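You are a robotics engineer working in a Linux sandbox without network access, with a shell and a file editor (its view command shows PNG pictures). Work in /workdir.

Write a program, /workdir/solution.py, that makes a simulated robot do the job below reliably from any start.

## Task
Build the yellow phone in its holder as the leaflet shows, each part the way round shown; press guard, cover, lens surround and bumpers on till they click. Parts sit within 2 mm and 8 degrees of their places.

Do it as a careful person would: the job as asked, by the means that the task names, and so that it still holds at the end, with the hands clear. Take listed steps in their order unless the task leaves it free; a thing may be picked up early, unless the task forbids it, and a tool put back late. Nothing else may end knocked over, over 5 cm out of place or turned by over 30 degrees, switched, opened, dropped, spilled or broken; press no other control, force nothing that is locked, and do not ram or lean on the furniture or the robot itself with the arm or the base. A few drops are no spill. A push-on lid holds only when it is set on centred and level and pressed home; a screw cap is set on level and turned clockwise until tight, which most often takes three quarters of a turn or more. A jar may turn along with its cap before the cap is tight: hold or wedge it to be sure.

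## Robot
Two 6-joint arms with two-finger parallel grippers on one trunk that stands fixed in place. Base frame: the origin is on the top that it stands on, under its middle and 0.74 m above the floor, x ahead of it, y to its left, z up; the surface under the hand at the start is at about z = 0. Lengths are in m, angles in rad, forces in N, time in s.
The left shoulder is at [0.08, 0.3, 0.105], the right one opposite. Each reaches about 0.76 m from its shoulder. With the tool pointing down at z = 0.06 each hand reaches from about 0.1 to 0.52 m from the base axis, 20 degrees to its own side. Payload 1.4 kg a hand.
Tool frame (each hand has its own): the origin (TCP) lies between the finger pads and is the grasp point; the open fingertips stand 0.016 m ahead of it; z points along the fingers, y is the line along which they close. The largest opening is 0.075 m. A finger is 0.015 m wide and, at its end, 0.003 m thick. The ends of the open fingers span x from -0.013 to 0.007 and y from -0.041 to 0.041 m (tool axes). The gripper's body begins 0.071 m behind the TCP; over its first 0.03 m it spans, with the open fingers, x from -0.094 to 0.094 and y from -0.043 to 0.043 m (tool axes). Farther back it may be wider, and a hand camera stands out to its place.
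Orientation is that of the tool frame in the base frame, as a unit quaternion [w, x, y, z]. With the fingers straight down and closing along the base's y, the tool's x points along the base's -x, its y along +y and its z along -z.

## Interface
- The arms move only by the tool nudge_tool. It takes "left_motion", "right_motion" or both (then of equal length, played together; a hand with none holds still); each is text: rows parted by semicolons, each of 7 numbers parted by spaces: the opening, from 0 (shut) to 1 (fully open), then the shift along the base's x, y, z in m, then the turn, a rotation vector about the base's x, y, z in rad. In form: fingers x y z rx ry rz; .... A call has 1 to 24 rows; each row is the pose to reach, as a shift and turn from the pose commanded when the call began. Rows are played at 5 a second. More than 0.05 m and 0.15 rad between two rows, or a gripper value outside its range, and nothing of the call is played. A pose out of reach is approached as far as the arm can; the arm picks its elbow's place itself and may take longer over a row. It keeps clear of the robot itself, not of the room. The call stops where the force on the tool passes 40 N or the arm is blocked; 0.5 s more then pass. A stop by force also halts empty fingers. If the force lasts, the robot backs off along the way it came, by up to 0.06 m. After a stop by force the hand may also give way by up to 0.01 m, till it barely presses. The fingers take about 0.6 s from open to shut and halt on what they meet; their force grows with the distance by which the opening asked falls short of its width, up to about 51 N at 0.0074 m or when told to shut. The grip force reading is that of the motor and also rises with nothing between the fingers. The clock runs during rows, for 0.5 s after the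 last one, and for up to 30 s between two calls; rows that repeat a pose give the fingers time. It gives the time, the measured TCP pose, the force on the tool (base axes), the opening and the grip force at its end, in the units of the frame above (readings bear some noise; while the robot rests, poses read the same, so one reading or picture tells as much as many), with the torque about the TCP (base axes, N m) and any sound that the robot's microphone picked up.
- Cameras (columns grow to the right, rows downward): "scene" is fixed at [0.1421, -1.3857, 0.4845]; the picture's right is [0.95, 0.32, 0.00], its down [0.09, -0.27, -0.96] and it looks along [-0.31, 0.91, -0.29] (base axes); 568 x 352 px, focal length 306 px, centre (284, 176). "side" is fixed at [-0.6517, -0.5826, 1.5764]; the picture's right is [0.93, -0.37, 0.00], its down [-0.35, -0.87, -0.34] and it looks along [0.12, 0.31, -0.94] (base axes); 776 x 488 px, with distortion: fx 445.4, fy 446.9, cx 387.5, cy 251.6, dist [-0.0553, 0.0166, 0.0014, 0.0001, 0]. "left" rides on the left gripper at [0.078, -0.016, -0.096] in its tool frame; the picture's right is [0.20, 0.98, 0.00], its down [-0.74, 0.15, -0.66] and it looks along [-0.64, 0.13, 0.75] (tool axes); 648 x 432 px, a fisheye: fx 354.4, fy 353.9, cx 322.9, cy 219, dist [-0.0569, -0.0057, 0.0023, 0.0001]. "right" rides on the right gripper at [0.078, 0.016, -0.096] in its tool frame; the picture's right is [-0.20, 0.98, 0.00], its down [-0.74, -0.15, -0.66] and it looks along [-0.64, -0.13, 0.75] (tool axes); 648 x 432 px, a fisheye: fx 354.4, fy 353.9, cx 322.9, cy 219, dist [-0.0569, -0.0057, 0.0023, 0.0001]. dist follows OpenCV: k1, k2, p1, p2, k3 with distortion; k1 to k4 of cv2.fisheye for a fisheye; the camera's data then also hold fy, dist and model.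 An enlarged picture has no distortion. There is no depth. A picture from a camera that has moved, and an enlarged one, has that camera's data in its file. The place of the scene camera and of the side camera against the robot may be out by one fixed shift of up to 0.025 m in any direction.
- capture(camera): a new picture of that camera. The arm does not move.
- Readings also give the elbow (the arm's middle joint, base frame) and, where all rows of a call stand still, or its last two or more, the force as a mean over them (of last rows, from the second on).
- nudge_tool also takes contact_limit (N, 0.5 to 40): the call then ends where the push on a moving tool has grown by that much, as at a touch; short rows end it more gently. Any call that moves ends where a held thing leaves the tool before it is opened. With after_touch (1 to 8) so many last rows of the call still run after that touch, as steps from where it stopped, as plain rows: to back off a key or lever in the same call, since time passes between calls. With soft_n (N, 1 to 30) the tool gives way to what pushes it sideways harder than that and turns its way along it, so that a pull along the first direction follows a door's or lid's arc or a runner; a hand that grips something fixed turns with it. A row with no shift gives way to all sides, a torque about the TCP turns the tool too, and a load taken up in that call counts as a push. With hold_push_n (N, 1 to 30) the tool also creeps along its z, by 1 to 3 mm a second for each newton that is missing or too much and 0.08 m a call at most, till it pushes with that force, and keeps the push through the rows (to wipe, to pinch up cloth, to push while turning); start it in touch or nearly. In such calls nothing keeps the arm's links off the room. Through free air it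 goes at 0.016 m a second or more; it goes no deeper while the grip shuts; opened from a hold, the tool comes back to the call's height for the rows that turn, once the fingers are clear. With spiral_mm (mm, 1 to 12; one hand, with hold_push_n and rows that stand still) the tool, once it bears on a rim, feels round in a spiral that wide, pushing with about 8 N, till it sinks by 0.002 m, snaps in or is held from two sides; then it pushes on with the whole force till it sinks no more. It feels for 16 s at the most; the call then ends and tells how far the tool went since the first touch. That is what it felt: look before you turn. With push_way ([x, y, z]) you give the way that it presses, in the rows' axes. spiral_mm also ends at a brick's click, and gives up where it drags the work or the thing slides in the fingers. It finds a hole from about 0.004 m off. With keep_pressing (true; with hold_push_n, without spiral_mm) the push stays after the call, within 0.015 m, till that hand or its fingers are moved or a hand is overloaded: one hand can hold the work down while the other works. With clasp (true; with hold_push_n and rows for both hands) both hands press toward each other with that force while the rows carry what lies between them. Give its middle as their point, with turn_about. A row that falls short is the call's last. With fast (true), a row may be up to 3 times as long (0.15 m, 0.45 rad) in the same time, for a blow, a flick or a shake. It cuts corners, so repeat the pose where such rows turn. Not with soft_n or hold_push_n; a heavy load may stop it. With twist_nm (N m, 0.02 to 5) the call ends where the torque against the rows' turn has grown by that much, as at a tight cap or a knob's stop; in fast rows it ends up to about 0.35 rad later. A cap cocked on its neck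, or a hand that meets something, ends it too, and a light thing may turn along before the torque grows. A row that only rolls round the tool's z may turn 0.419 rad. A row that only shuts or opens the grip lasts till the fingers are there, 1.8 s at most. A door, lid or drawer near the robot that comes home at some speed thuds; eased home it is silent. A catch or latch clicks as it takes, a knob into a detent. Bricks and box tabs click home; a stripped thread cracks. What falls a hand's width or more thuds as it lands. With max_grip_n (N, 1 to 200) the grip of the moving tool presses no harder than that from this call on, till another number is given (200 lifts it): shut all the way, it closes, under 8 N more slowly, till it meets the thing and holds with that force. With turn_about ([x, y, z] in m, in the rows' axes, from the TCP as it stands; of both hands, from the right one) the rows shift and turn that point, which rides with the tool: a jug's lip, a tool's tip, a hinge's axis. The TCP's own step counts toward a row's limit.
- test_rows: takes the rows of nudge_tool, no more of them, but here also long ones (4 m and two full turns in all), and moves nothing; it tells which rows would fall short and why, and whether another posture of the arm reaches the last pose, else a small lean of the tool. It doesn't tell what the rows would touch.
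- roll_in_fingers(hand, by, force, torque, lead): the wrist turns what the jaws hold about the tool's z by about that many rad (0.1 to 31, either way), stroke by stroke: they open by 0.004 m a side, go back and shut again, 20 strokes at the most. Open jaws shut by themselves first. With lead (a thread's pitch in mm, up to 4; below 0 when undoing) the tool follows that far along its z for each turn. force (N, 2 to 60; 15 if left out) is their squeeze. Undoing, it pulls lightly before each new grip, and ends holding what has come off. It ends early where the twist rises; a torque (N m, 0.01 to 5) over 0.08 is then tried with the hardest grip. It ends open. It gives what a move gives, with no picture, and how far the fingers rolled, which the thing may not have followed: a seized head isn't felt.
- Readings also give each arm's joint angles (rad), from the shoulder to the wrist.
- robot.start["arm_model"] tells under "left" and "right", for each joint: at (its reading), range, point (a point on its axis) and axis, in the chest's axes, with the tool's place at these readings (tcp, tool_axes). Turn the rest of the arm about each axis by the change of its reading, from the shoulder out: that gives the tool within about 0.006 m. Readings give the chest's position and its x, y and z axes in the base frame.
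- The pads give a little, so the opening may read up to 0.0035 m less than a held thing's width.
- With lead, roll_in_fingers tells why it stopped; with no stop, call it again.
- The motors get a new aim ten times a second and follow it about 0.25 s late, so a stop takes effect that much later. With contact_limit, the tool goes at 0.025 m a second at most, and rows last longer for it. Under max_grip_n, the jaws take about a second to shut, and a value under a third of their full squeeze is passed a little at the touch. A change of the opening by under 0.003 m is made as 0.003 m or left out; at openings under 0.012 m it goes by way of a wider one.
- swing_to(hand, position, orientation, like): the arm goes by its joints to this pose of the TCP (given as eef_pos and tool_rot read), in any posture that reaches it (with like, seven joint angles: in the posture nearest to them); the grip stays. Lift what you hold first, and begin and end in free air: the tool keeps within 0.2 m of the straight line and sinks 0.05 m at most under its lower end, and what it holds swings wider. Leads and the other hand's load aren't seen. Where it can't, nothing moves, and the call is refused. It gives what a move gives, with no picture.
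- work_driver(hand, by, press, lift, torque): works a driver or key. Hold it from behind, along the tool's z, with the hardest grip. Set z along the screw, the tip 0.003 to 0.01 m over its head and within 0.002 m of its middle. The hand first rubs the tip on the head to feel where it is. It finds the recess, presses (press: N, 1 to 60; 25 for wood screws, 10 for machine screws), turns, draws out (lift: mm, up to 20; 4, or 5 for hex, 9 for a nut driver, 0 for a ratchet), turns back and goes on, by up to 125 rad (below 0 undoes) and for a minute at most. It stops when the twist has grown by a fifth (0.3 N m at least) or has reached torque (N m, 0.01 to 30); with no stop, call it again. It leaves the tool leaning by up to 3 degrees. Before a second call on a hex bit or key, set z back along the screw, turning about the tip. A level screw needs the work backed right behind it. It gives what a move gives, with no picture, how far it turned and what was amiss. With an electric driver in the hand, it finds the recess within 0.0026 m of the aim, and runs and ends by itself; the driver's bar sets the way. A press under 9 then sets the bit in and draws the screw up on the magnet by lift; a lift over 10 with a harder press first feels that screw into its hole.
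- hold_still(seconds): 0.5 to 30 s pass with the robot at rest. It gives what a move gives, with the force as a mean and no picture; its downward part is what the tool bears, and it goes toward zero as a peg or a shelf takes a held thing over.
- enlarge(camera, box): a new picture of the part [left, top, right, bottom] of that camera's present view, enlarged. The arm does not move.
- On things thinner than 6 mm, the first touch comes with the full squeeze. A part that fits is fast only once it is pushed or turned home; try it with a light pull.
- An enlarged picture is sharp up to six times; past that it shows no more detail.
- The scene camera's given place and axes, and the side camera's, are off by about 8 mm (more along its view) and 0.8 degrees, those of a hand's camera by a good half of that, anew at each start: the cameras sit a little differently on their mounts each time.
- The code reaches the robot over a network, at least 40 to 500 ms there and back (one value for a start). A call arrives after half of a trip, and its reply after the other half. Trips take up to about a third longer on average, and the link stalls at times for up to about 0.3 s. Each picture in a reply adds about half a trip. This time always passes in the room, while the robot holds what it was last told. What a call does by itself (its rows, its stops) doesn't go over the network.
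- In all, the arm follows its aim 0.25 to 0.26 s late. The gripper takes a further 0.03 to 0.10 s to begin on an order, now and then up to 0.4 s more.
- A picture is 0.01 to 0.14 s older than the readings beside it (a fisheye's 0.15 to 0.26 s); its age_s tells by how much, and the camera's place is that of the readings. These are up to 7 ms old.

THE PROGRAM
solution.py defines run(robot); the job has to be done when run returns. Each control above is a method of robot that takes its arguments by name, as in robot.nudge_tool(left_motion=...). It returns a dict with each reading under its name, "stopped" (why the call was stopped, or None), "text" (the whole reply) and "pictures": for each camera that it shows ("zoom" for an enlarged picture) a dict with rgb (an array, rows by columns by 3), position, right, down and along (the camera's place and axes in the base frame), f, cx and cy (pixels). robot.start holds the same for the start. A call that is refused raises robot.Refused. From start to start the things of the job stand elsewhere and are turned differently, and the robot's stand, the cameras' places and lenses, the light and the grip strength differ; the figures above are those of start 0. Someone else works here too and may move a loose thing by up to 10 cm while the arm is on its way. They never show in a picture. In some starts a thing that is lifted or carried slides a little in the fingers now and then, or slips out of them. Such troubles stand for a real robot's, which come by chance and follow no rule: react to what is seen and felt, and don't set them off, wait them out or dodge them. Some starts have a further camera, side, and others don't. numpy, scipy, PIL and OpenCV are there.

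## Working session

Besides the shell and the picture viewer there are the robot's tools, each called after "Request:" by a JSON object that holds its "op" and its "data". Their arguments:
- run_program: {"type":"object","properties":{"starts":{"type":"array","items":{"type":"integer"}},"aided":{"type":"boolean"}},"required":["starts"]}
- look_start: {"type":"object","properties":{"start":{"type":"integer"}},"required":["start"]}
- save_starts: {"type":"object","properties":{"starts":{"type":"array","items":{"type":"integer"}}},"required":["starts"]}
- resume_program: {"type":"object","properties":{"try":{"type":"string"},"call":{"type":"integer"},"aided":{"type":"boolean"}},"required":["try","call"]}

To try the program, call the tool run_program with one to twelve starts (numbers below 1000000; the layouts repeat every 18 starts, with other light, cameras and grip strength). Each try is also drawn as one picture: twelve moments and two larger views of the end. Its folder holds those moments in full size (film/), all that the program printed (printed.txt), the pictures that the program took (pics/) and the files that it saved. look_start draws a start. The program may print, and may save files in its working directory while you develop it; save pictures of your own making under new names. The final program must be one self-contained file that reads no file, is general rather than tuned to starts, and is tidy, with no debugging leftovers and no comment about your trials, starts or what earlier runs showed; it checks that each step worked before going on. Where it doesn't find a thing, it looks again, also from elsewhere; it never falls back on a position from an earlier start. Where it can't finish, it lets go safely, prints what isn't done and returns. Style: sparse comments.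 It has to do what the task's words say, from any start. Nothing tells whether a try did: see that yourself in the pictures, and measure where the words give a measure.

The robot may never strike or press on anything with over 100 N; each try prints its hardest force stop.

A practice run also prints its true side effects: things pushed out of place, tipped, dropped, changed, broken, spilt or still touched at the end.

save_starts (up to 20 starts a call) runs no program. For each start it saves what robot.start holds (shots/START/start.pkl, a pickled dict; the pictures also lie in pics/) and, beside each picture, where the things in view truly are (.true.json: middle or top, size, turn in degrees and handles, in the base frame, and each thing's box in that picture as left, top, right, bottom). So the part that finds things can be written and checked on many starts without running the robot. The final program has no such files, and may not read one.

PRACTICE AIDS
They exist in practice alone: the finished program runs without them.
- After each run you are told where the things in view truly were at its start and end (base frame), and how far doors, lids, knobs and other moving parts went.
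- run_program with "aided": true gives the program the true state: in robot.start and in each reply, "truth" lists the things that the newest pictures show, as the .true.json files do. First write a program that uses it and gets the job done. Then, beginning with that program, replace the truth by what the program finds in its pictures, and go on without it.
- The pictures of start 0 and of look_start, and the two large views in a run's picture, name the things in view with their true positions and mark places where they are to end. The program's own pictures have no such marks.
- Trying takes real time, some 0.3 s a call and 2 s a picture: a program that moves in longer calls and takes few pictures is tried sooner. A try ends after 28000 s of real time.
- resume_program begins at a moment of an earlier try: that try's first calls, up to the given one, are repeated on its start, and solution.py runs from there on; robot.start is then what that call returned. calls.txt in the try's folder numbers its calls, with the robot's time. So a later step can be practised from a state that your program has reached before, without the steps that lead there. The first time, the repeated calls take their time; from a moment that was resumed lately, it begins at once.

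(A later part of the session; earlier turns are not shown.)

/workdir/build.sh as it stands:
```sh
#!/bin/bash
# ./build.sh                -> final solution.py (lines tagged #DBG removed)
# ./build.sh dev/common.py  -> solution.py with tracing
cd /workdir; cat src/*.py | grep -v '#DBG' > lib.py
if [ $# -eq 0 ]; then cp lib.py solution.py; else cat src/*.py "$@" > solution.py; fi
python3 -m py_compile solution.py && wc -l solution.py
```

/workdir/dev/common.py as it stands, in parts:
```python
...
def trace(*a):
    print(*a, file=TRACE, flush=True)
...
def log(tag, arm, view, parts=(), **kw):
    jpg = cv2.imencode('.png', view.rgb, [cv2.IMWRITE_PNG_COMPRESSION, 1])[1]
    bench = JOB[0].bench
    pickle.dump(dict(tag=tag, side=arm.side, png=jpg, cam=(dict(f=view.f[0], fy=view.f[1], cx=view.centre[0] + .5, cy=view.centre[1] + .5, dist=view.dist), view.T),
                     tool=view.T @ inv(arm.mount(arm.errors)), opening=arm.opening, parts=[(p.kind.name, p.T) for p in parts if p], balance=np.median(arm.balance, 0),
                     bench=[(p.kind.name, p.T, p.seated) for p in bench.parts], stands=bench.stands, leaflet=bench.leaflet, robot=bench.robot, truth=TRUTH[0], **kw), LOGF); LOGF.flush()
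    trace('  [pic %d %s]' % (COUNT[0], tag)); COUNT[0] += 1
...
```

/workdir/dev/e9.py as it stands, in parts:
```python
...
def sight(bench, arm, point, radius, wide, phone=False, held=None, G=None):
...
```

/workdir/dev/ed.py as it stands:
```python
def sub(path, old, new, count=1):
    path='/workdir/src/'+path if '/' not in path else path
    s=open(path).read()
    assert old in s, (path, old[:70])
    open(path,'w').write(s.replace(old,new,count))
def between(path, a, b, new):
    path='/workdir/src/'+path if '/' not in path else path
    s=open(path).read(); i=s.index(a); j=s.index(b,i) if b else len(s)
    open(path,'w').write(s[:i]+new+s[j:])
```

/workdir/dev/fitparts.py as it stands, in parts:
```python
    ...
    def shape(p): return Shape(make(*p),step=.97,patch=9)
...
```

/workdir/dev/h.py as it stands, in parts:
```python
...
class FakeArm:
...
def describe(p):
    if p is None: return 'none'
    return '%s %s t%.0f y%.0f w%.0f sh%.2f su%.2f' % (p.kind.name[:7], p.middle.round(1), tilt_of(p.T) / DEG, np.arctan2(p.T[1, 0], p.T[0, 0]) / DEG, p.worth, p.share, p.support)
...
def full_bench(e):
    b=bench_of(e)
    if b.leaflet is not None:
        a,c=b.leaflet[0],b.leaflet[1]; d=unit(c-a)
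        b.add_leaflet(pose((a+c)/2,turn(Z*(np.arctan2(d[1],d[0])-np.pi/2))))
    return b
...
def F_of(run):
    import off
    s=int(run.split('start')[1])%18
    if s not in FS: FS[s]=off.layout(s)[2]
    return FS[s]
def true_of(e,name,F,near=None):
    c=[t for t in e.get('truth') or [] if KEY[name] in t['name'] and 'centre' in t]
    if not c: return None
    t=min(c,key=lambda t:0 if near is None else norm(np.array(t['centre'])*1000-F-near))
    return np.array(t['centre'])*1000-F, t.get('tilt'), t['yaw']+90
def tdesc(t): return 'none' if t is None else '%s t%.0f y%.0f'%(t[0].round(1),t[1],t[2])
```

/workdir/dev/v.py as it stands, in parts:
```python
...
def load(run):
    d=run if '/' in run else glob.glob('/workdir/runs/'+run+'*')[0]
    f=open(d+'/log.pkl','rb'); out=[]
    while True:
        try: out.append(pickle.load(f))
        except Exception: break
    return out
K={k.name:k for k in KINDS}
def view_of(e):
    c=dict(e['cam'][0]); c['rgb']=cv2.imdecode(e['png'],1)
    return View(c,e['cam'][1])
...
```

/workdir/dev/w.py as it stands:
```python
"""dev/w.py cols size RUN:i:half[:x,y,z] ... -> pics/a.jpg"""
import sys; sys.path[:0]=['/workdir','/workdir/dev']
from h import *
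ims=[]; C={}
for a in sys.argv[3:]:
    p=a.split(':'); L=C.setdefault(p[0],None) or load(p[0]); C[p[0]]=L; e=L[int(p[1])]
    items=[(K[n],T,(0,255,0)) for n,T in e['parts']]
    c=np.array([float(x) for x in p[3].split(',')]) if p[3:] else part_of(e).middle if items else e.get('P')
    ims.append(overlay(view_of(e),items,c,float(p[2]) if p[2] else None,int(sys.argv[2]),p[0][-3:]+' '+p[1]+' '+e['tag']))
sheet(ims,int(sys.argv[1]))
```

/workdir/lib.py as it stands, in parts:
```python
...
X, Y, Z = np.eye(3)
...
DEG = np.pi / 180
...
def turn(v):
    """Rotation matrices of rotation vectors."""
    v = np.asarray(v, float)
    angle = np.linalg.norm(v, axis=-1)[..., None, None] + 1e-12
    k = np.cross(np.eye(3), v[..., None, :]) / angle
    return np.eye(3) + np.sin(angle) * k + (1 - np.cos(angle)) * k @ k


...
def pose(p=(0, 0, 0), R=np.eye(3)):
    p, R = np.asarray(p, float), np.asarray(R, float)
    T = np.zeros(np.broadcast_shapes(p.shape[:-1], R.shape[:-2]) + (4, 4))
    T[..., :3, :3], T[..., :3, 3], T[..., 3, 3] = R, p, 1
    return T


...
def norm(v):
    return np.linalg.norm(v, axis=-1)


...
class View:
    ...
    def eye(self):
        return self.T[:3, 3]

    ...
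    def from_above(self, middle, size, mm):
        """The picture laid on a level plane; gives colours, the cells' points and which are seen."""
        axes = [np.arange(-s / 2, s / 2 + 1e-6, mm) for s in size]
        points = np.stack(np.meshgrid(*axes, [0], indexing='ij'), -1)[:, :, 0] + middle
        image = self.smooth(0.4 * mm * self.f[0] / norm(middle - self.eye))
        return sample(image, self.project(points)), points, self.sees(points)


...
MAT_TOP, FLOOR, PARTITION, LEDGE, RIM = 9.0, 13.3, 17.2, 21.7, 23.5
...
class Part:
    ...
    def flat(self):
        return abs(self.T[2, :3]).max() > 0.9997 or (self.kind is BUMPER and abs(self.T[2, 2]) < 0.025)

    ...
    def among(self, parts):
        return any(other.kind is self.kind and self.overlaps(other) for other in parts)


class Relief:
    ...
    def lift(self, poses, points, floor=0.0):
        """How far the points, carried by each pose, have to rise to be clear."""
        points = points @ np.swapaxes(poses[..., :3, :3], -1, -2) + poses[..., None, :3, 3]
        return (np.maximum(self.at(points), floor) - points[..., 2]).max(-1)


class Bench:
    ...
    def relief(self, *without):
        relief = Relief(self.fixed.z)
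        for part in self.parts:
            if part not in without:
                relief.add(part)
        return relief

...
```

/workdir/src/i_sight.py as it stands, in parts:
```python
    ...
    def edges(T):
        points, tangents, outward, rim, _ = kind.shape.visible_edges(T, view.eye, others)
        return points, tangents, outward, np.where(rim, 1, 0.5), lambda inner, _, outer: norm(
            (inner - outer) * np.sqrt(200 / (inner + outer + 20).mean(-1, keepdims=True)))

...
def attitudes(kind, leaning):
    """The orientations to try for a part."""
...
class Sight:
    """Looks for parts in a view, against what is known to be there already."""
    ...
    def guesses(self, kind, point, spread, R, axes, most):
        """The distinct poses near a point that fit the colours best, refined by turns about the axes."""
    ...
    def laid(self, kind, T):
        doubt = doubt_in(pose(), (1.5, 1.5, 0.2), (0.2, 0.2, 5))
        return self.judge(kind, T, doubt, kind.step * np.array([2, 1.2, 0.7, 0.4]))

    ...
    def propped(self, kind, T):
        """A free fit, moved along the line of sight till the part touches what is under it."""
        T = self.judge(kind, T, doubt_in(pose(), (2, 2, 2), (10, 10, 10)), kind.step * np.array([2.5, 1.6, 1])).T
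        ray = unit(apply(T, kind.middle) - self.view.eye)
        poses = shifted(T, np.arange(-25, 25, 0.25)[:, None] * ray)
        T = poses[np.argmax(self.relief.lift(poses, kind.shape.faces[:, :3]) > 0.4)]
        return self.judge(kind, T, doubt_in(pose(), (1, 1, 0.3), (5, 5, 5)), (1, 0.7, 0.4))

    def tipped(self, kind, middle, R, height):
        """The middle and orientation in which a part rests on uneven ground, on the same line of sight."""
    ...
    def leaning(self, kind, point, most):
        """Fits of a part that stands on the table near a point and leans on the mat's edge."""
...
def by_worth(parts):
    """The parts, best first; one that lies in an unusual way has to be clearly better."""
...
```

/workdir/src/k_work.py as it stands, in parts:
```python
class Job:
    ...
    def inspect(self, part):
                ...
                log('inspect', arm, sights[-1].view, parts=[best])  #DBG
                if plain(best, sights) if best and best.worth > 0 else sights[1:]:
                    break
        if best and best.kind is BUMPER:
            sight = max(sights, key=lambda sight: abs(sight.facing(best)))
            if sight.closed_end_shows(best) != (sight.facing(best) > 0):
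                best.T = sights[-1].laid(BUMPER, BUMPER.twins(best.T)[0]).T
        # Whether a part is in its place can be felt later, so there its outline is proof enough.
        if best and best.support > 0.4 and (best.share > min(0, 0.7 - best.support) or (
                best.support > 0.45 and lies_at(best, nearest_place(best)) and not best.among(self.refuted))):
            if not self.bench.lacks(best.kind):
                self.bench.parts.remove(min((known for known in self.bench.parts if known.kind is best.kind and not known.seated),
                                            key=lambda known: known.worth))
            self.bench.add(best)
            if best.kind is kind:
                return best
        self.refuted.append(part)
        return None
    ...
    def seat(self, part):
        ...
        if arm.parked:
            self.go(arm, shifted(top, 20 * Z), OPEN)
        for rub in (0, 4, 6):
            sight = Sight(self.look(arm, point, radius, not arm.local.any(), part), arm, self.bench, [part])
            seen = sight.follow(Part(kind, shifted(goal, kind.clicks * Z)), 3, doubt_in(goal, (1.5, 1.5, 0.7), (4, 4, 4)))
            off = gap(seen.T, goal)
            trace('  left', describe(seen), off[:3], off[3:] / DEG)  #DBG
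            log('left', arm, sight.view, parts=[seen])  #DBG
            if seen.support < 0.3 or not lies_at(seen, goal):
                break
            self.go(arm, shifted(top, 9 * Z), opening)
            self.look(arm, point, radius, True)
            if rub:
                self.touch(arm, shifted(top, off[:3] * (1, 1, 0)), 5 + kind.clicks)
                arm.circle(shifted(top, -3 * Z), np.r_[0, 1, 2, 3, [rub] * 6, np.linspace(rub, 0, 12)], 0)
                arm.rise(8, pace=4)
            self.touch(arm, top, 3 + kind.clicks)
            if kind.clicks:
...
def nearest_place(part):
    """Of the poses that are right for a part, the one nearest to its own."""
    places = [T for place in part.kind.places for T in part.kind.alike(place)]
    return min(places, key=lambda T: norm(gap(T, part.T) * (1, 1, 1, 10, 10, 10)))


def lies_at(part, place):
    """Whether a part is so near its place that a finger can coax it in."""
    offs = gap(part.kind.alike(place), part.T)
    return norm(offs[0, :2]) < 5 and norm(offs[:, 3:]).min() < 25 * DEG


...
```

```bash
cd /workdir; cat > /tmp/a1.py <<'E'
import glob,re,collections
D=collections.defaultdict(list)
for d in sorted(glob.glob('runs/03[3-7]*')):
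    try: L=open(d+'/trace.txt').read().split('\n')
    except: continue
    for l in L:
        if l.startswith('  left'):
            m=re.match(r'  left (.*?) \[.*w(-?\d+) sh(-?[\d.]+) su([\d.]+)',l)
            D[m[1]].append((float(m[3]),int(m[2]),float(m[4]),d[5:8]+'_'+d.split('start')[1]))
for k,v in D.items():
    v.sort(); print(k,len(v),v[:5],'median',v[len(v)//2])
E
python3 /tmp/a1.py; cat dev/common.py | head -70
```

```text
logic board 19 [(-0.03, 16, 0.39, '037_145'), (-0.01, 419, 0.68, '033_128'), (-0.01, 601, 0.76, '033_109'), (0.0, 489, 0.71, '037_153'), (0.02, 125, 0.4, '037_146')] median (0.06, 745, 0.76, '033_112')
blue camera 19 [(0.04, 175, 0.77, '033_118'), (0.11, 77, 0.77, '037_154'), (0.11, 194, 0.81, '033_109'), (0.12, 179, 0.83, '037_146'), (0.13, 80, 0.77, '037_145')] median (0.21, 227, 0.89, '037_161')
large camera 19 [(-0.36, 124, 0.85, '033_109'), (-0.34, 146, 0.94, '033_118'), (-0.27, 163, 0.92, '033_112'), (-0.26, 97, 0.79, '037_151'), (-0.26, 98, 0.81, '037_161')] median (-0.23, 172, 0.92, '033_125')
earpiece 18 [(-0.83, -283, 0.44, '037_145'), (-0.17, 159, 0.89, '033_109'), (0.16, 75, 0.69, '037_144'), (0.26, 204, 0.95, '033_121'), (0.29, 172, 0.81, '033_128')] median (0.39, 269, 0.97, '033_118')
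selfie camera 17 [(0.25, 71, 0.6, '037_160'), (0.39, 226, 0.9, '033_109'), (0.43, 197, 0.79, '037_161'), (0.43, 216, 0.83, '037_151'), (0.44, 240, 0.77, '037_153')] median (0.54, 96, 0.85, '037_154')
port board 17 [(-0.42, 83, 0.82, '037_145'), (-0.32, 179, 0.96, '033_109'), (-0.19, 144, 0.82, '033_118'), (-0.18, 222, 0.91, '033_116'), (-0.11, 127, 0.72, '033_112')] median (-0.05, 193, 0.73, '037_161')
loudspeaker 16 [(-0.38, -156, 0.44, '037_144'), (-0.3, 203, 0.77, '037_153'), (-0.22, -8, 0.72, '037_160'), (-0.21, 46, 0.76, '033_108'), (-0.19, 88, 0.76, '033_128')] median (-0.16, 134, 0.69, '033_135')
vibration motor 14 [(-0.41, 2, 0.6, '033_109'), (-0.25, 18, 0.58, '033_116'), (-0.25, 33, 0.6, '033_112'), (-0.2, 105, 0.79, '033_121'), (-0.18, 141, 0.84, '033_128')] median (-0.13, 124, 0.79, '033_135')
guard 13 [(-0.19, 820, 0.99, '033_109'), (-0.07, 1056, 0.98, '037_161'), (-0.07, 1097, 0.99, '033_116'), (-0.04, 1129, 0.99, '033_108'), (-0.04, 1323, 0.99, '037_153')] median (-0.03, 1075, 0.99, '033_128')
battery 13 [(0.09, 991, 0.78, '037_150'), (0.13, 1632, 0.97, '037_145'), (0.15, 1082, 0.74, '033_135'), (0.17, 1545, 0.87, '037_144'), (0.22, 1271, 0.78, '033_112')] median (0.27, 1146, 0.64, '033_121')
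cover 11 [(-0.41, -7042, 0.85, '033_109'), (-0.4, -7196, 0.83, '037_161'), (-0.38, -7019, 0.85, '037_145'), (-0.31, -3589, 0.91, '037_150'), (-0.3, -5406, 0.92, '033_116')] median (-0.29, -5028, 0.81, '033_112')
lens surround 12 [(-0.35, -67, 0.39, '037_161'), (0.22, 1015, 0.99, '033_116'), (0.23, 834, 1.0, '037_145'), (0.25, 879, 0.96, '037_161'), (0.26, 807, 1.0, '033_121')] median (0.26, 852, 0.99, '037_161')
bumper 34 [(0.18, 157, 0.72, '033_121'), (0.21, 145, 0.71, '037_145'), (0.24, 140, 0.68, '033_128'), (0.25, 128, 0.7, '033_109'), (0.25, 207, 0.85, '033_121')] median (0.51, 123, 0.64, '033_135')


import pickle, time, traceback
np.set_printoptions(precision=2, suppress=True, linewidth=220)
TRACE = open('trace.txt', 'w'); LOGF = open('log.pkl', 'wb'); COUNT = [0, 0]; T0 = time.time()
def trace(*a):
    print(*a, file=TRACE, flush=True)
def describe(p):
    if p is None: return 'none'
    return '%s %s t%.0f y%.0f w%.0f sh%.2f su%.2f' % (p.kind.name, p.middle.round(1), tilt_of(p.T) / DEG, np.arctan2(p.T[1, 0], p.T[0, 0]) / DEG, p.worth, p.share, p.support)
def log(tag, arm, view, parts=(), **kw):
    jpg = cv2.imencode('.png', view.rgb, [cv2.IMWRITE_PNG_COMPRESSION, 1])[1]
    bench = JOB[0].bench
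    pickle.dump(dict(tag=tag, side=arm.side, png=jpg, cam=(dict(f=view.f[0], fy=view.f[1], cx=view.centre[0] + .5, cy=view.centre[1] + .5, dist=view.dist), view.T),
                     tool=view.T @ inv(arm.mount(arm.errors)), opening=arm.opening, parts=[(p.kind.name, p.T) for p in parts if p], balance=np.median(arm.balance, 0),
                     bench=[(p.kind.name, p.T, p.seated) for p in bench.parts], stands=bench.stands, leaflet=bench.leaflet, robot=bench.robot, truth=TRUTH[0], **kw), LOGF); LOGF.flush()
    trace('  [pic %d %s]' % (COUNT[0], tag)); COUNT[0] += 1
_play = Arm.play
def _traced_play(self, path, grip=None, **options):
    whole = 'slip'
    try:
        whole = _play(self, path, grip, **options)
        return whole
    finally:
        off = gap(path[-1], self.read)
        extra = [l for l in self.reply['text'].split('\n') if l and not l.startswith(('left_', 'right_', 'chest', 'clock', 'left joints', 'right joints', 'stops so far'))]
        trace('.%.0f' % self.reply['clock'], self.side[0], len(path), options or '', self.tool[:3, 3].round(1), 'off', off[:3].round(1), (off[3:] / DEG).round(1), 'F', self.force, 'op %.1f' % self.opening,
              '' if whole is True else 'BROKEN', extra or '')
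Arm.play = _traced_play
JOB = []; TRUTH = [None]
_init = Job.__init__
def _job_init(self, robot):
    _init(self, robot); JOB.append(self)
Job.__init__ = _job_init
_run = run
def run(robot):
    try:
        _run(robot)
    except Exception:
        trace(traceback.format_exc()); raise
    finally:
        import resource; trace('END real %.0f s, cpu %.0f s, %d MB' % (time.time() - T0, time.process_time(), resource.getrusage(0).ru_maxrss / 1024))
```

```bash
cd /workdir; python3 - <<'E'
import sys; sys.path[:0]=['dev']
from ed import *
sub('k_work.py','''        if best and best.support > 0.4 and (best.share > min(0, 0.7 - best.support) or (
                best.support > 0.45 and lies_at(best, nearest_place(best)) and not best.among(self.refuted))):''','''        if best and best.support > 0.4 and (best.share > min(0, 0.7 - best.support) or (
                best.share > -0.45 and best.worth > 0 and lies_at(best, nearest_place(best)) and not best.among(self.refuted))):''')
sub('k_work.py','''            if seen.support < 0.3 or not lies_at(seen, goal):
                break''','''            if seen.support < 0.3 or seen.share < -0.6 or not lies_at(seen, goal):
                break''')
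E
grep -n "DROP vib" -A60 runs/037_start151/trace.txt | grep -v "^[0-9]*-\." | cut -c1-230 | head -50; grep -n "DROP guard" -A60 runs/037_start160/trace.txt | grep -v "^[0-9]*-\." | cut -c1-230 | head -40; python3 dev/w.py 3 420 037_start151:118:45:-5,-36,16 037_start151:119:45:-5,-36,16 037_start151:120:45:-5,-36,16 037_start160:201:60:-16,41,24 037_start160:202:60:-16,41,24 037_start160:203:60:-16,41,24
```

```text
906:DROP vibration motor 4 0 3
908-!!! slipped
914-  rig 0.82 153 [-0.81 -0.38 -0.62] [ 0.15  0.11 -0.12] sd [0.14 0.52 0.88]
915-  inspect vibration motor [-22.7 -51.7  20.2] t167 y2 w41 sh-0.05 su0.56
916-  [pic 118 inspect]
919-  rig 0.99 154 [-0.63 -0.75 -0.47] [ 0.27 -0.05 -0.16] sd [0.19 0.35 0.72]
920-  inspect vibration motor [-22.4 -56.   20.7] t167 y-3 w52 sh-0.08 su0.63
921-  [pic 119 inspect]
924-  rig 0.99 193 [ 0.62  0.61 -0.78] [ 0.17 -0.13  0.11] sd [0.27 0.46 0.25]
925-  inspect vibration motor [-22.2 -56.1  20.7] t167 y-2 w2 sh-0.08 su0.49
926-  [pic 120 inspect]
929-  rig 0.88 983 [-1.46 -1.12 -0.98] [ 0.33 -0.1  -0.09] sd [0.11 0.13 0.13]
930-  [pic 121 tile]
931-  leads []
934-  rig 0.85 823 [-0.73 -1.18  0.04] [ 0.18 -0.11 -0.24] sd [0.13 0.14 0.12]
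935-  [pic 122 tile]
936-  leads []
939-  rig 0.91 1219 [-0.07 -0.04 -0.44] [ 0.41 -0.07  0.02] sd [0.11 0.09 0.12]
940-  [pic 123 tile]
941-  leads []
944-  rig 0.81 1089 [-1.09 -1.29 -1.12] [ 0.38 -0.32 -0.09] sd [0.13 0.16 0.14]
945-  [pic 124 tile]
946-  leads []
949-  rig 0.88 877 [-0.09 -0.57 -1.29] [ 0.27 -0.07  0.08] sd [0.13 0.12 0.13]
950-  [pic 125 tile]
951-  leads []
954-  rig 0.85 832 [-0.75 -0.75 -0.03] [ 0.19  0.12 -0.15] sd [0.1  0.12 0.11]
955-  [pic 126 tile]
956-  leads []
958-  rig 0.85 822 [ 0.15 -0.05 -0.18] [-0.03 -0.06 -0.01] sd [0.1  0.12 0.11]
959-  [pic 127 tile]
960-  leads []
963-  rig 0.85 727 [-0.43  0.21 -0.9 ] [ 0.16 -0.23 -0.02] sd [0.12 0.11 0.13]
964-  [pic 128 tile]
965-  leads []
1472:DROP guard 3 1 7
1474-!!! slipped
1477-  rig 0.82 329 [-0.38  0.24 -0.39] [ 0.15  0.03 -0.09] sd [0.09 0.14 0.15]
1478-  inspect guard [42.9 98.3 11.4] t177 y179 w-1262 sh-0.80 su0.02
1479-  [pic 189 inspect]
1482-  rig 0.79 363 [-0.47 -0.27 -0.14] [ 0.1  -0.21 -0.21] sd [0.1  0.08 0.2 ]
1483-  inspect guard [36.  97.4 19.7] t172 y-177 w-1224 sh-0.77 su0.11
1484-  [pic 190 inspect]
1487-  rig 0.72 797 [ 0.2   0.51 -0.01] [ 0.09 -0.13 -0.04] sd [0.13 0.15 0.17]
1488-  [pic 191 tile]
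1489-  leads ['guard [ 73.2 171.8  10.7] t0 y-0 w2100 sh0.59 su0.96', 'guard [ 67.1 173.9  17.8] t0 y-0 w1038 sh0.55 su0.50', 'guard [ 73.2 171.8  10.7] t180 y-0 w1598 sh0.59 su0.99']
1492-  rig 0.78 330 [0.38 0.44 0.38] [-0.03 -0.03  0.02] sd [0.09 0.12 0.2 ]
1493-  inspect guard [ 73.1 172.   10.7] t0 y-0 w2629 sh0.74 su0.98
1494-  [pic 192 inspect]
1495-===== guard left relay cost 2.3 hold [ 0.  -0.   1.1] tilts 0.03983289130829348 0.00047624807231727573 55.0 65.0 [-92.  76.   9.]
1499-  rig 0.71 213 [ 1.59  1.34 -0.25] [-0.1  -0.04  0.31] sd [0.08 0.1  0.14]
1500-  track guard [ 73.1 172.   10.7] t0 y-0 w1390 sh0.05 su0.97 [-0.02  0.   -0.  ] [-0.01  0.    0.04]
1501-  [pic 193 track]
1505-  rig 0.67 191 [-0.36 -0.33  0.14] [-0.03  0.01 -0.03] sd [0.06 0.09 0.14]
1506-  track guard [ 73.1 172.   10.7] t0 y-0 w1126 sh-0.10 su0.96 [-0.    0.01 -0.  ] [-0.  0.  0.]
1507-  [pic 194 track]
1511-  rig 0.66 164 [-0.2  -0.92  0.05] [-0.01 -0.02 -0.11] sd [0.06 0.1  0.15]
1512-  track guard [ 73.1 172.   10.7] t0 y-0 w1090 sh-0.13 su0.97 [ 0.01 -0.    0.  ] [-0.   -0.    0.02]
1513-  [pic 195 track]
1514-  miss [ 0.41  0.13 -0.21]
1517-  held 53.8 55.0
1522-  rig 0.86 211 [ 0.78  0.36 -1.63] [0.18 0.2  0.12] sd [0.07 0.09 0.17]
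1523-  slide guard [-90.7  75.2  22.5] t0 y0 w949 sh-0.15 su0.98 [ 0.03 -0.54  1.77] [-0.14  0.    0.12]
1524-  in hand guard [-90.7  75.2  22.6] t0 y0 w945 sh-0.15 su0.97 [ 0.03  0.   -0.04] [-0.01  0.   -0.02]
1525-  [pic 196 in hand]
```

View /workdir/pics/a.jpg

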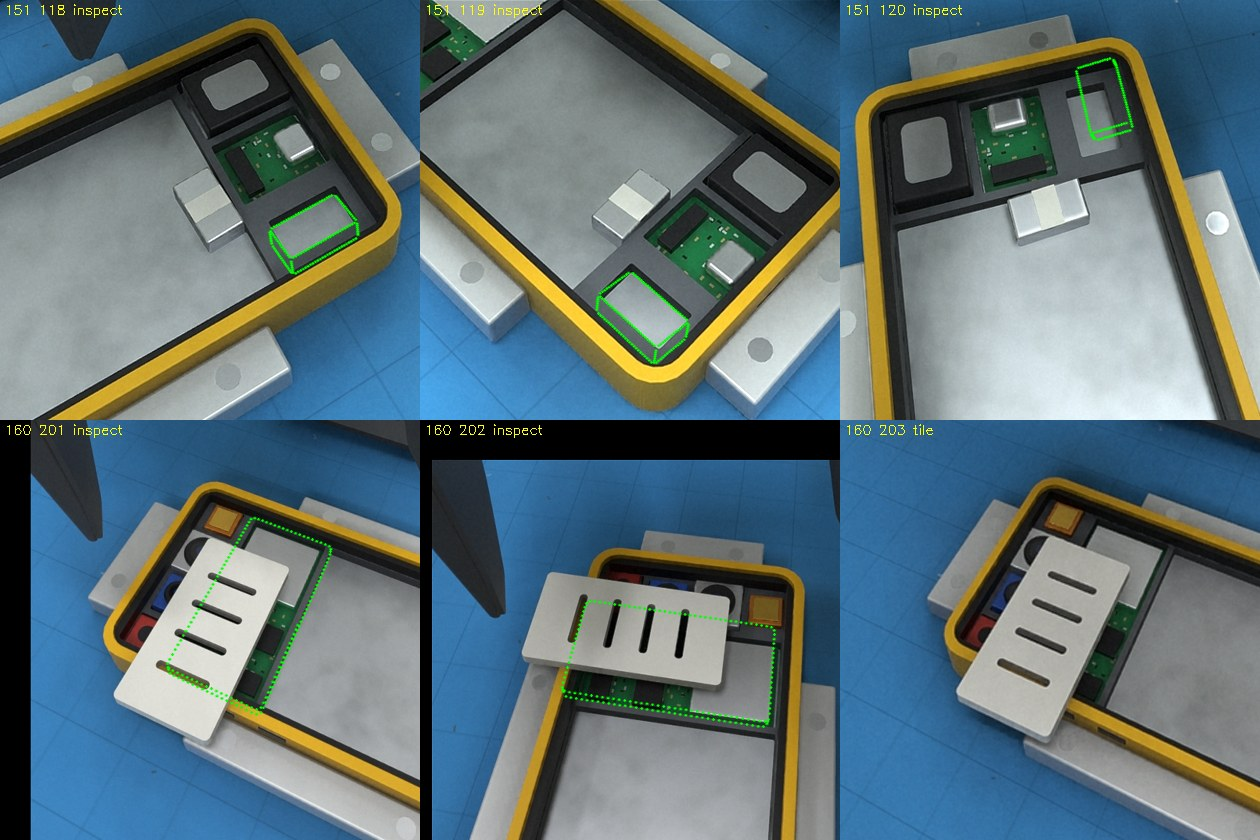

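```bash
cd /workdir; cat src/b_shapes.py; sed -n 1,117p src/a_geometry.py | grep -n "def \|^[A-Z]" ; cat src/f_locate.py | sed -n 1,79p
```

```text
class Block:
    """An upright block with rounded corners; a flat one is a mark on the block under it."""

    def __init__(self, size, z, colour, at=(0, 0), corner=0.0, bevel=0.0, hollow=False):
        self.half, self.z, self.at = np.array(size, float) / 2, z, np.array(at, float)
        self.corner, self.bevel = max(corner, bevel), bevel
        self.colour, self.hollow = colour, hollow

    def outline(self, step):
        """Points round the block, with their outward normals and the length each stands for."""
        rows = []
        core = self.half - self.corner
        for k in range(4):
            out = turn(Z * k * np.pi / 2)[:2, 0]
            along = np.array([-out[1], out[0]])
            depth, reach = abs(out) @ self.half, abs(along) @ core
            n = int(np.ceil(2 * reach / step - 1e-6))
            for t in (np.arange(n) + 0.5) / max(n, 1) * 2 - 1:
                rows.append([*(out * depth + along * reach * t), *out, 2 * reach / n])
            n = int(np.ceil(self.corner * np.pi / 2 / min(step, 2.0))) if self.corner > 0.8 else 0
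            for a in (k + (np.arange(n) + 0.5) / max(n, 1)) * np.pi / 2:
                d = np.array([np.cos(a), np.sin(a)])
                rows.append([*((out + along) * core + d * self.corner), *d, self.corner * np.pi / 2 / n])
        rows = np.array(rows)
        flat = np.zeros((len(rows), 1))
        return np.hstack([rows[:, :2] + self.at, flat]), np.hstack([rows[:, 2:4], flat]), rows[:, 4]

    def planes(self):
        a = np.arange(0, 360, 22.5 if self.corner > 2 else 45 if self.corner > 0.8 else 90) * DEG
        n = np.c_[np.cos(a), np.sin(a)]
        reach = abs(n) @ (self.half - self.corner) + self.corner + n @ self.at
        return np.vstack([np.c_[n, 0 * a, -reach], [0, 0, -1, self.z[0]], [0, 0, 1, -self.z[1]]])

    def hull(self):
        if self.corner > 0.8:
            ring = self.outline(2 * self.half.max())[0]
        else:
            ring = np.array([(*(self.at + self.half * (i, j)), 0) for i in (1, -1) for j in (1, -1)])
        return np.vstack([ring + Z * z for z in self.z])

    def covers(self, points):
        q = np.maximum(abs(points[:, :2] - self.at) - self.half + self.corner, 0)
        return norm(q) <= self.corner + 1e-6


class Shape:
    """Edges, coloured surface points and solids of a thing made of blocks."""

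    def __init__(self, blocks, step=1.0, patch=1.2, walls=None):
        self.blocks = blocks
        self.solids = walls or [b.planes() for b in blocks if b.z[1] > b.z[0] and not b.hollow]
        self.skin = 0.12 + 0.3 * max(b.bevel for b in blocks)
        self.edges = np.vstack([e for i in range(len(blocks)) for e in self.block_edges(i, step)])
        self.faces = np.vstack([f for i in range(len(blocks)) for f in self.block_faces(i, patch)])

    def block_edges(self, i, step):
        """Rows of: point, the normals of both faces, radius, kind, block."""
        b = self.blocks[i]
        P, N, _ = b.outline(step)
        N = -N if b.hollow else N
        up = np.tile(Z, (len(P), 1))

        def rows(points, n1, n2, radius, kind):
            return np.c_[points, n1, n2, np.tile([radius, kind, i], (len(points), 1))]

        if b.z[0] == b.z[1]:
            yield rows(P + Z * b.z[1], up, N, 0, FOOT)
            return
        yield rows(P - N * b.bevel + Z * (b.z[1] - b.bevel), up, N, b.bevel, RIDGE)
        if i == 0:
            yield rows(P - N * b.bevel + Z * (b.z[0] + b.bevel), -up, N, b.bevel, RIDGE)
        else:
            yield rows(P + Z * b.z[0], N, up, 0, FOOT)
        heights = np.arange(b.z[0] + 1, b.z[1] - 0.7, step)[:, None]
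        if len(heights) and not b.hollow:
            for sx, sy in ((1, 1), (1, -1), (-1, 1), (-1, -1)):
                axis = np.r_[b.at + (b.half - b.corner) * (sx, sy), 0] + heights * Z
                yield rows(axis, 0 * axis + sx * X, 0 * axis + sy * Y, b.corner, RIDGE)

    def block_faces(self, i, step):
        """Rows of: point, normal, area, colour."""
        b = self.blocks[i]
        if b.colour is None:
            yield np.zeros((0, 8))
            return

        def rows(points, normal, area):
            return np.c_[points, normal + 0 * points, area + 0 * points[:, 0], np.full(len(points), b.colour)]

        n = np.ceil(2 * b.half / step).astype(int)
        grid = (np.mgrid[:n[0], :n[1]].reshape(2, -1).T + 0.5) / n * 2 * b.half - b.half + b.at
        grid = np.c_[grid, np.zeros(len(grid))]
        grid = grid[b.covers(grid)]
        top = grid
        for later in self.blocks[i + 1:]:
            if later.hollow:
                grid = grid[~later.covers(grid)]
            if later.z[1] >= b.z[1] >= later.z[0]:
                top = top[~later.covers(top)]
        yield rows(top + Z * b.z[1], Z, np.prod(2 * b.half / n))
        if i == 0:
            yield rows(grid + Z * b.z[0], -Z, np.prod(2 * b.half / n))
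        height = b.z[1] - b.z[0]
        P, N, length = b.outline(step)
        for k in range(levels := int(np.ceil(height / step))):
            yield rows(P + Z * (b.z[0] + height * (k + 0.5) / levels), N, length * height / levels)

    def visible_edges(self, T, eye, others=()):
        """Points, tangents, a direction out of the thing, whether on its silhouette, and rows."""
        eye_here = apply(inv(T), eye)
        E = self.edges
        P, n1, n2, radius = E[:, :3], E[:, 3:6], E[:, 6:9], E[:, 9:10]
        ray = unit(eye_here - P)
        f1, f2 = (ray * n1).sum(1), (ray * n2).sum(1)
        tangent = np.cross(n1, n2)
        ridge = E[:, 10] == RIDGE
        rim = ridge & (f1 * f2 < 0)
        crease = ridge & (np.minimum(f1, f2) > 0.12) & (radius[:, 0] < 0.9)
        out = unit(np.cross(tangent, ray))
        out *= np.sign((out * np.where(rim[:, None], n1 + n2, n2 - n1 * ridge[:, None])).sum(1))[:, None]
        out[~ridge] *= np.sign((out * (n2 * (n1[:, 2:] > 0.5) + n1 * (n1[:, 2:] < 0.5))).sum(1))[~ridge, None]
        P = P + radius * np.where(rim[:, None], out, unit(n1 + n2))
        rows = np.flatnonzero(rim | crease | (~ridge & (f1 > 0.1)))
        rows = rows[~hidden(P[rows], eye_here, self.solids, self.skin)]
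        rows = rows[~hidden(apply(T, P[rows]), eye, others)]
        R = T[:3, :3].T
        return apply(T, P[rows]), tangent[rows] @ R, out[rows] @ R, rim[rows], rows

    def visible_faces(self, T, eye, others=()):
        """Points, the area that each shows, its colour and how far it faces up."""
        eye_here = apply(inv(T), eye)
        F = self.faces
        facing = (unit(eye_here - F[:, :3]) * F[:, 3:6]).sum(1)
        rows = np.flatnonzero(facing > 0.05)
        rows = rows[~hidden(F[rows, :3], eye_here, self.solids, 0.12)]
        rows = rows[~hidden(apply(T, F[rows, :3]), eye, others)]
        return apply(T, F[rows, :3]), F[rows, 6] * facing[rows], F[rows, 7].astype(int), F[rows, 3:6] @ T[2, :3]


RIDGE, FOOT = 0, 1
3:Work axes: the origin lies on the table under the phone's middle, y points to its camera end.
4:Tool axes: the robot's, with the origin moved to the very end of the fingers.
15:X, Y, Z = np.eye(3)
16:DOWN = np.diag([-1.0, 1.0, -1.0])
17:DEG = np.pi / 180
32:def turn(v):
40:def rotvec(R):
44:def pose(p=(0, 0, 0), R=np.eye(3)):
54:def apply(T, points):
58:def shifted(T, shift=(0, 0, 0), spin=(0, 0, 0)):
63:def gap(A, B):
69:def norm(v):
73:def unit(v):
77:def tilt_of(T):
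81:def doubt_in(T, shifts, turns):
87:def solid(points):
92:def box(x0, x1, y0, y1, z0, z1):
97:def placed(solids, T):
101:def clearance(points, solids):
109:def hidden(points, eye, solids, skin=0.0):


def find_phone(arm):
    """Candidates for the phone's pose in the present axes, from the yellow ring in a wide view."""
    view = arm.look()
    mm = 2.0
    colours, points, seen = view.from_above(arm.tool[:3, 3] * (1, 1, 0) + Z * RIM, (700, 700), mm)
    yellow = np.clip(yellowness(colours) / 60 - 0.5, 0, 1) * seen
    yellow = cv2.GaussianBlur(yellow.astype(np.float32), (0, 0), 1.2)
    grid = np.stack(np.mgrid[-45:46, -45:46, :1], -1).reshape(-1, 3) * mm
    found = []
    for yaw in np.arange(-90, 90, 6) * DEG:
        depth = clearance(grid @ turn(Z * yaw), [OUTER.planes()[:-2]]).reshape(91, 91)
        ring, beside = abs(depth + 2) < 4, (depth < -10) | (abs(depth - 12) < 4)
        match = cv2.filter2D(yellow, -1, ring / ring.sum() - beside / beside.sum(), borderType=cv2.BORDER_CONSTANT)
        cell = np.unravel_index(match.argmax(), match.shape)
        found.append((match.max(), pose(points[cell] * (1, 1, 0), turn(Z * yaw))))
    return view, [T for _, T in sorted(found, key=lambda f: -f[0])[:4]]


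def facing(arm, point, height, rolls, leans=(0, 0.2, -0.25, 0.4, -0.5, 0.6, 0.8)):
    """Tool poses that point at the point from that far, with the least lean for each roll; then lesser ones."""
    way = point - arm.shoulder
    bearing = turn(Z * np.arctan2(way[1], way[0]))
    distances = sorted({height, 70, 100, 150}, key=lambda distance: abs(distance - height))
    for distance, beyond, roll in product(distances, (0, 25), rolls):
        R = bearing @ turn(-Y * np.array(leans)[:, None]) @ turn(Z * roll) @ DOWN
        poses = pose(point + beyond * bearing[:, 0] - R[:, :, 2] * distance, R)
        clear = arm.relief.lift(poses, hand_points(0, OPEN, 0), COVER_TOP) < -8
        yield from poses[(arm.ease(poses, OPEN) > 0.06) & clear][:1]


def tiles(arm, robot):
    """Points and rolls for views that together show an arm's side of the bench, and the table round its foot."""
    grid = [np.array([x, y * arm.out, MAT_TOP]) for y in (0, 140, 280) for x in (155, 25, -105, -235)]
    grid = [(point, 0) for point in grid if apply(inv(robot), point)[0] > 175 and norm(point - arm.shoulder) > 190]
    ring = [(165, 410, 0), (215, 290, 0), (150, 310, 1.5), (150, 270, -1.5), (140, 175, 0), (150, 60, 0)]
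    return grid + [(apply(robot, (x, y * arm.out, MAT_TOP)), roll * arm.out) for x, y, roll in ring]


def park(arm):
    if not arm.parked:
        if arm.tool[2, 3] < 70:
            arm.rise(80 - arm.tool[2, 3], pace=25)
        aside = pose((270, 440 * arm.out, 135), turn(Z * 0.6 * arm.out) @ turn(-0.2 * Y) @ DOWN)
        arm.travel(arm.true_pose(arm.chain.inverse(aside)[0], arm.errors), OPEN, rest=0)
        arm.parked = True


def settle_in(arm):
    """Finds the phone, and learns where the arm, its camera and its fingers truly are."""
    reaches = (12, 8, 5, 3, 1.5, 1, 0.7)
    fingers_found = False
    for x, y, yaw in ((270, 110, -0.65), (300, 250, -0.2), (200, 20, -1.0), (380, 150, -0.4)) * 2:
        arm.travel(pose((x, y * arm.out, 130), turn(Z * yaw * arm.out) @ DOWN), OPEN)
        fingers_found = fingers_found or arm.find_fingers()
        view, candidates = find_phone(arm)
        fits = []
        for T in candidates:
            arm.base = inv(T)
            view.T = arm.camera
            fits.append((arm.fit_rig(view, [15] * 3 + [4 * DEG] * 3, reaches), arm.base))
        fit, arm.base = max(fits, key=lambda f: f[0].count)
        if fingers_found and fit.support > 0.7 and fit.count > 150:
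            break
        arm.base = pose()
    else:
        raise Trouble(f'the {arm.side} hand did not find the phone')
    whole = fit.T @ inv(arm.read)
    spin = turn(Z * np.arctan2(whole[1, 0], whole[0, 0]))
    arm.base = pose((fit.T[:3, 3] - spin @ arm.read[:3, 3]) * (1, 1, 0), spin)
    arm.note_sighting(fit)
    for y, height, roll, lean in ((30, 50, 0, 0.45), (40, 50, 1.2, 0), (40, 45, 0, 0), (20, 55, -1.2, 0)):
        T = next(facing(arm, np.array([0, y * arm.out, RIM]), height, [roll], lean + np.array([0, 0.2, 0.4])), None)
        if T is not None:
            arm.travel(T)
            fit = arm.fit_rig(arm.look(), [6] * 3 + [1.5 * DEG] * 3, reaches)
            if fit.support > 0.7:
                arm.note_sighting(fit)
```

```bash
cd /workdir; python3 - <<'E'
import sys; sys.path[:0]=['dev']
from ed import *
between('i_sight.py','    def tipped(self','    def leaning(self','''    def tipped(self, kind, middle, R):
        """The middles and orientations in which a part rests on uneven ground, on the same line of sight."""
        under = kind.shape.faces[kind.shape.faces[:, 3:6] @ R[2] < 0.5, :3] - kind.middle
        ray = (middle - self.view.eye) / (middle - self.view.eye)[2]
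        rests = []
        for height in (30, 14):
            point, best = middle + ray * (height - middle[2]), R
            for size in (10, 7, 3, 1):
                turns = turn(np.mgrid[-3:4, -3:4, :1].reshape(3, -1).T * size * DEG) @ best
                lifts = self.relief.lift(pose(point, turns), under)
                point, best = point + ray * lifts.min(), turns[lifts.argmin()]
            rests.append((point, best))
        return rests[:1 + (norm(rests[0][0] - rests[1][0]) > 2)]

    def tumbled(self, kind, point, spread, most):
        """Fits of a part that has come to lie askew on other things near a point."""
        found = []
        for start in self.guesses(kind, point, spread, attitudes(kind, False), Z[None], most):
            for middle, R in self.tipped(kind, *start):
                turns = turn(Z * np.arange(-2, 3)[:, None] * 8 * DEG / max(kind.radius / 25, 1)) @ R
                middle, R = next(self.guesses(kind, middle, spread / 2, turns, np.eye(3), 1), (middle, R))
                found.append(self.propped(kind, pose(middle - R @ kind.middle, R)))
        return found

    def outlines(self, kind, most):
        """Middles and orientations at which the edges in the picture trace a part's top, on the phone."""
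        mm = 0.8 * kind.step
        colours, points, seen = self.view.from_above(Z * RIM, (130, 200), mm)
        logs = np.log(colours + 20)
        # Squaring the slopes makes dark to light count the same as light to dark.
        edge = ((cv2.Sobel(logs, -1, 0, 1) + 1j * cv2.Sobel(logs, -1, 1, 0)) ** 2).sum(-1)
        edge *= seen / (abs(edge) + 0.3)
        edge = [cv2.GaussianBlur(np.float32(a), (0, 0), 1) for a in (edge.real, edge.imag)]
        poses, scores, half = [], [], int(kind.radius / mm) + 4
        for R in attitudes(kind, False):
            body, n1, n2 = ((kind.shape.edges[:, i:i + 3] - kind.middle * (i == 0)) @ R.T for i in (0, 3, 6))
            top = np.maximum(n1, n2)[:, 2] > 0.9
            if R[2, 2] > -0.5 and top.any():
                kernel = np.zeros((2 * half + 1,) * 2, complex)
                kernel[tuple((body[top, :2] / mm + half).round().astype(int).T)] = ((n1 + n2)[top] @ (1, 1j, 0)) ** 2 / top.sum()
                scores.append(cv2.filter2D(edge[0], -1, kernel.real) + cv2.filter2D(edge[1], -1, kernel.imag))
                poses.append((body[:, 2].max(), R))
        choice, scores = np.argmax(scores, 0), np.max(scores, 0)
        peaks = np.flatnonzero((scores == cv2.dilate(scores, np.ones((7, 7)))) & (scores > 0.15))
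        for cell in peaks[np.argsort(-scores.flat[peaks])][:most]:
            height, R = poses[choice.flat[cell]]
            yield points.reshape(-1, 3)[cell] - height * Z, R

    def traced(self, kind):
        """Fits of a part that lies on the phone, where its colours may not stand out."""
        found = []
        for middle, R in self.outlines(kind, 8):
            found += [self.laid(kind, T) for T in self.rests(kind, middle, R)]
            found += [self.propped(kind, pose(middle - R @ kind.middle, R)) for middle, R in self.tipped(kind, middle, R)]
        return found

''')
E
./build.sh; cat > /tmp/t40.py <<'E'
import sys; sys.path[:0]=['/workdir','/workdir/dev']
from h import *
for run,name,idx in [('037_start151','vibration motor',[118,119,120,121,122]),('037_start160','guard',[201,202,203,204]),('037_start154','logic board',[26,27,28])]:
    L=load(run); F=F_of(run)
    for i in idx:
        e=L[i]; b=full_bench(e); b.parts=[p for p in b.parts if p.kind is not K[name]]
        s=Sight(view_of(e),FakeArm(e),b)
        t=time.time(); o=list(s.outlines(K[name],8)); t1=time.time()-t; f=by_worth(s.traced(K[name]))
        print(run,i,e['tag'],tdesc(true_of(e,name,F)),'%.1f %.1f s'%(t1,time.time()-t-t1)); print('    ',[m.round()[:2] for m,R in o])
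        for p in f[:3]: print('    ',describe(p))
E
python3 /tmp/t40.py
```

```text
2233 solution.py
037_start151 118 inspect [ -5. -36.  16.] t0 y93 1.2 1.6 s
     [array([-32.,   2.]), array([-32., -19.]), array([-32., -13.]), array([-32.,  -9.]), array([-32.,  -4.]), array([-32., -24.]), array([-32.,  -6.]), array([-32., -22.])]
     vibrati [-34.5   1.1  25.2] t69 y-177 w-63 sh-0.55 su0.45
     vibrati [-34.6   1.   24.5] t90 y-6 w-66 sh-0.64 su0.43
     vibrati [-34.6  -8.5  24.5] t90 y-4 w-66 sh-0.64 su0.42
037_start151 119 inspect [ -5. -36.  16.] t0 y93 1.2 1.6 s
     [array([-32., -28.]), array([-32., -24.]), array([ -2., -49.]), array([-32.,  -1.]), array([ 27., -58.]), array([-32., -21.]), array([-32., -15.]), array([-32., -18.])]
     vibrati [-34.2  -4.7  24.5] t90 y176 w-12 sh-0.55 su0.53
     vibrati [-34.1 -19.   25.2] t68 y179 w-27 sh-0.48 su0.50
     vibrati [ -3.8 -51.1  21.3] t90 y178 w-30 sh-0.35 su0.42
037_start151 120 inspect [ -5. -36.  16.] t0 y93 1.3 1.6 s
     [array([-20., -64.]), array([  0., -57.]), array([ -9., -64.]), array([-16., -64.]), array([ 18., -40.]), array([ -6., -64.]), array([-11., -64.]), array([-28., -29.])]
     vibrati [  0.7 -54.2  21.3] t90 y-0 w-9 sh-0.17 su0.44
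     vibrati [  0.7 -52.2  25.2] t90 y1 w-18 sh-0.16 su0.37
     vibrati [  1.1 -53.9  22.4] t25 y-0 w-33 sh-0.38 su0.52
037_start151 121 tile [ -5. -36.  16.] t0 y93 1.2 1.7 s
     [array([-36.,  51.]), array([19., 48.]), array([-36., -42.]), array([-36.,  43.]), array([-36.,  54.]), array([-36., -48.]), array([-32.,  34.]), array([-36., -46.])]
     vibrati [15.7 47.8 21.3] t90 y179 w-17 sh-0.38 su0.54
     vibrati [13.1 47.2 25.2] t90 y180 w-33 sh-0.37 su0.40
     vibrati [-36.8 -41.5  22. ] t92 y90 w-33 sh-0.20 su0.26
037_start151 122 tile [ -5. -36.  16.] t0 y93 1.2 1.6 s
     [array([27., 32.]), array([21., 46.]), array([27., 27.]), array([27., -6.]), array([-20.,  64.]), array([ 27., -22.]), array([27.,  7.]), array([-23.,  55.])]
     vibrati [-21.2  61.5  24.4] t85 y163 w-9 sh-0.47 su0.60
     vibrati [ 25.3 -22.7  20.7] t121 y177 w-23 sh-0.29 su0.46
     vibrati [-23.7  50.3  24. ] t134 y-119 w-25 sh-0.12 su0.22
037_start160 201 inspect [-16.  41.  24.] t3 y1 0.1 0.7 s
     [array([-16.,  42.]), array([-5., 42.]), array([-25.,  42.]), array([ 6., 42.]), array([-35.,  42.]), array([-1.,  6.]), array([17., 36.]), array([-15., -10.])]
     guard [-16.   41.5  24.2] t3 y1 w1367 sh0.03 su0.94
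     guard [-6.1 41.6 23.7] t4 y1 w262 sh-0.11 su0.62
     guard [-13.2  43.5  16.3] t0 y-0 w-0 sh0.01 su0.28
037_start160 202 inspect [-16.  41.  24.] t3 y1 0.1 0.8 s
     [array([-17.,  43.]), array([-27.,  43.]), array([-6., 43.]), array([ 3., 43.]), array([-37.,  43.]), array([-48.,  43.]), array([-16.,  -0.]), array([-0.,  2.])]
     guard [-16.3  41.5  24.2] t4 y1 w1135 sh0.06 su0.89
     guard [-26.3  41.4  24.7] t3 y1 w174 sh-0.09 su0.58
     guard [-6.2 41.9 23.3] t5 y2 w78 sh-0.12 su0.55
037_start160 203 tile [-16.  41.  24.] t3 y1 0.1 0.7 s
     [array([-15.,  42.]), array([ -3., -54.]), array([-4., 42.]), array([-25.,  42.]), array([-11., -54.]), array([ 17., -54.]), array([-22., -53.]), array([ 6., 42.])]
     guard [-15.7  41.8  23.9] t3 y1 w844 sh-0.01 su0.80
     guard [-12.3  44.1  16.3] t0 y-0 w285 sh0.01 su0.60
     guard [-3.1 43.6 18. ] t0 y0 w-6 sh-0.10 su0.49
037_start160 204 tile [-16.  41.  24.] t3 y1 0.1 0.8 s
     [array([-17.,  43.]), array([-27.,  43.]), array([-6., 43.]), array([-37.,  43.]), array([ 3., 43.]), array([1., 2.]), array([-48.,  43.]), array([-16.,   1.])]
     guard [-16.1  41.7  24. ] t3 y1 w1053 sh0.04 su0.88
     guard [-18.2  45.5  16.2] t0 y-3 w54 sh0.03 su0.35
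     guard [-26.2  41.5  24.5] t2 y0 w25 sh-0.13 su0.53
037_start154 26 inspect [10. 42. 21.] t12 y32 0.2 0.9 s
     [array([ 9., 43.]), array([-17.,  54.]), array([-7., 55.]), array([-18.,  42.]), array([ -3., -21.]), array([17., 46.]), array([ -0., -46.]), array([-4., 10.])]
     logic b [10.1 42.3 21.8] t12 y33 w929 sh0.02 su0.78
     logic b [12.1 39.8 14.8] t0 y32 w106 sh0.01 su0.42
     logic b [  3.4 -53.3  14.8] t0 y4 w-685 sh-0.36 su0.18
037_start154 27 inspect [10. 42. 21.] t12 y32 0.3 0.9 s
     [array([ 9., 42.]), array([-18.,  44.]), array([-4., 32.]), array([-3.,  7.]), array([-3., 55.]), array([32., 39.]), array([-6., 50.]), array([-17.,  18.])]
     logic b [10.  42.3 21.5] t12 y33 w699 sh0.03 su0.72
     logic b [13.8 43.9 14.8] t0 y34 w-238 sh-0.08 su0.34
     logic b [35.5 40.7 17.5] t0 y124 w-1142 sh-0.48 su0.17
037_start154 28 tile [10. 42. 21.] t12 y32 0.2 0.9 s
     [array([ 9., 43.]), array([  1., -48.]), array([  9., -46.]), array([ -4., -21.]), array([-19., -46.]), array([ 18., -40.]), array([-18., -40.]), array([-17.,  40.])]
     logic b [10.1 42.5 21.7] t12 y33 w851 sh-0.08 su0.79
     logic b [12.5 39.6 14.8] t0 y31 w161 sh-0.06 su0.51
     logic b [ 20.7 -45.2  14.8] t0 y91 w-1024 sh-0.45 su0.29
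```

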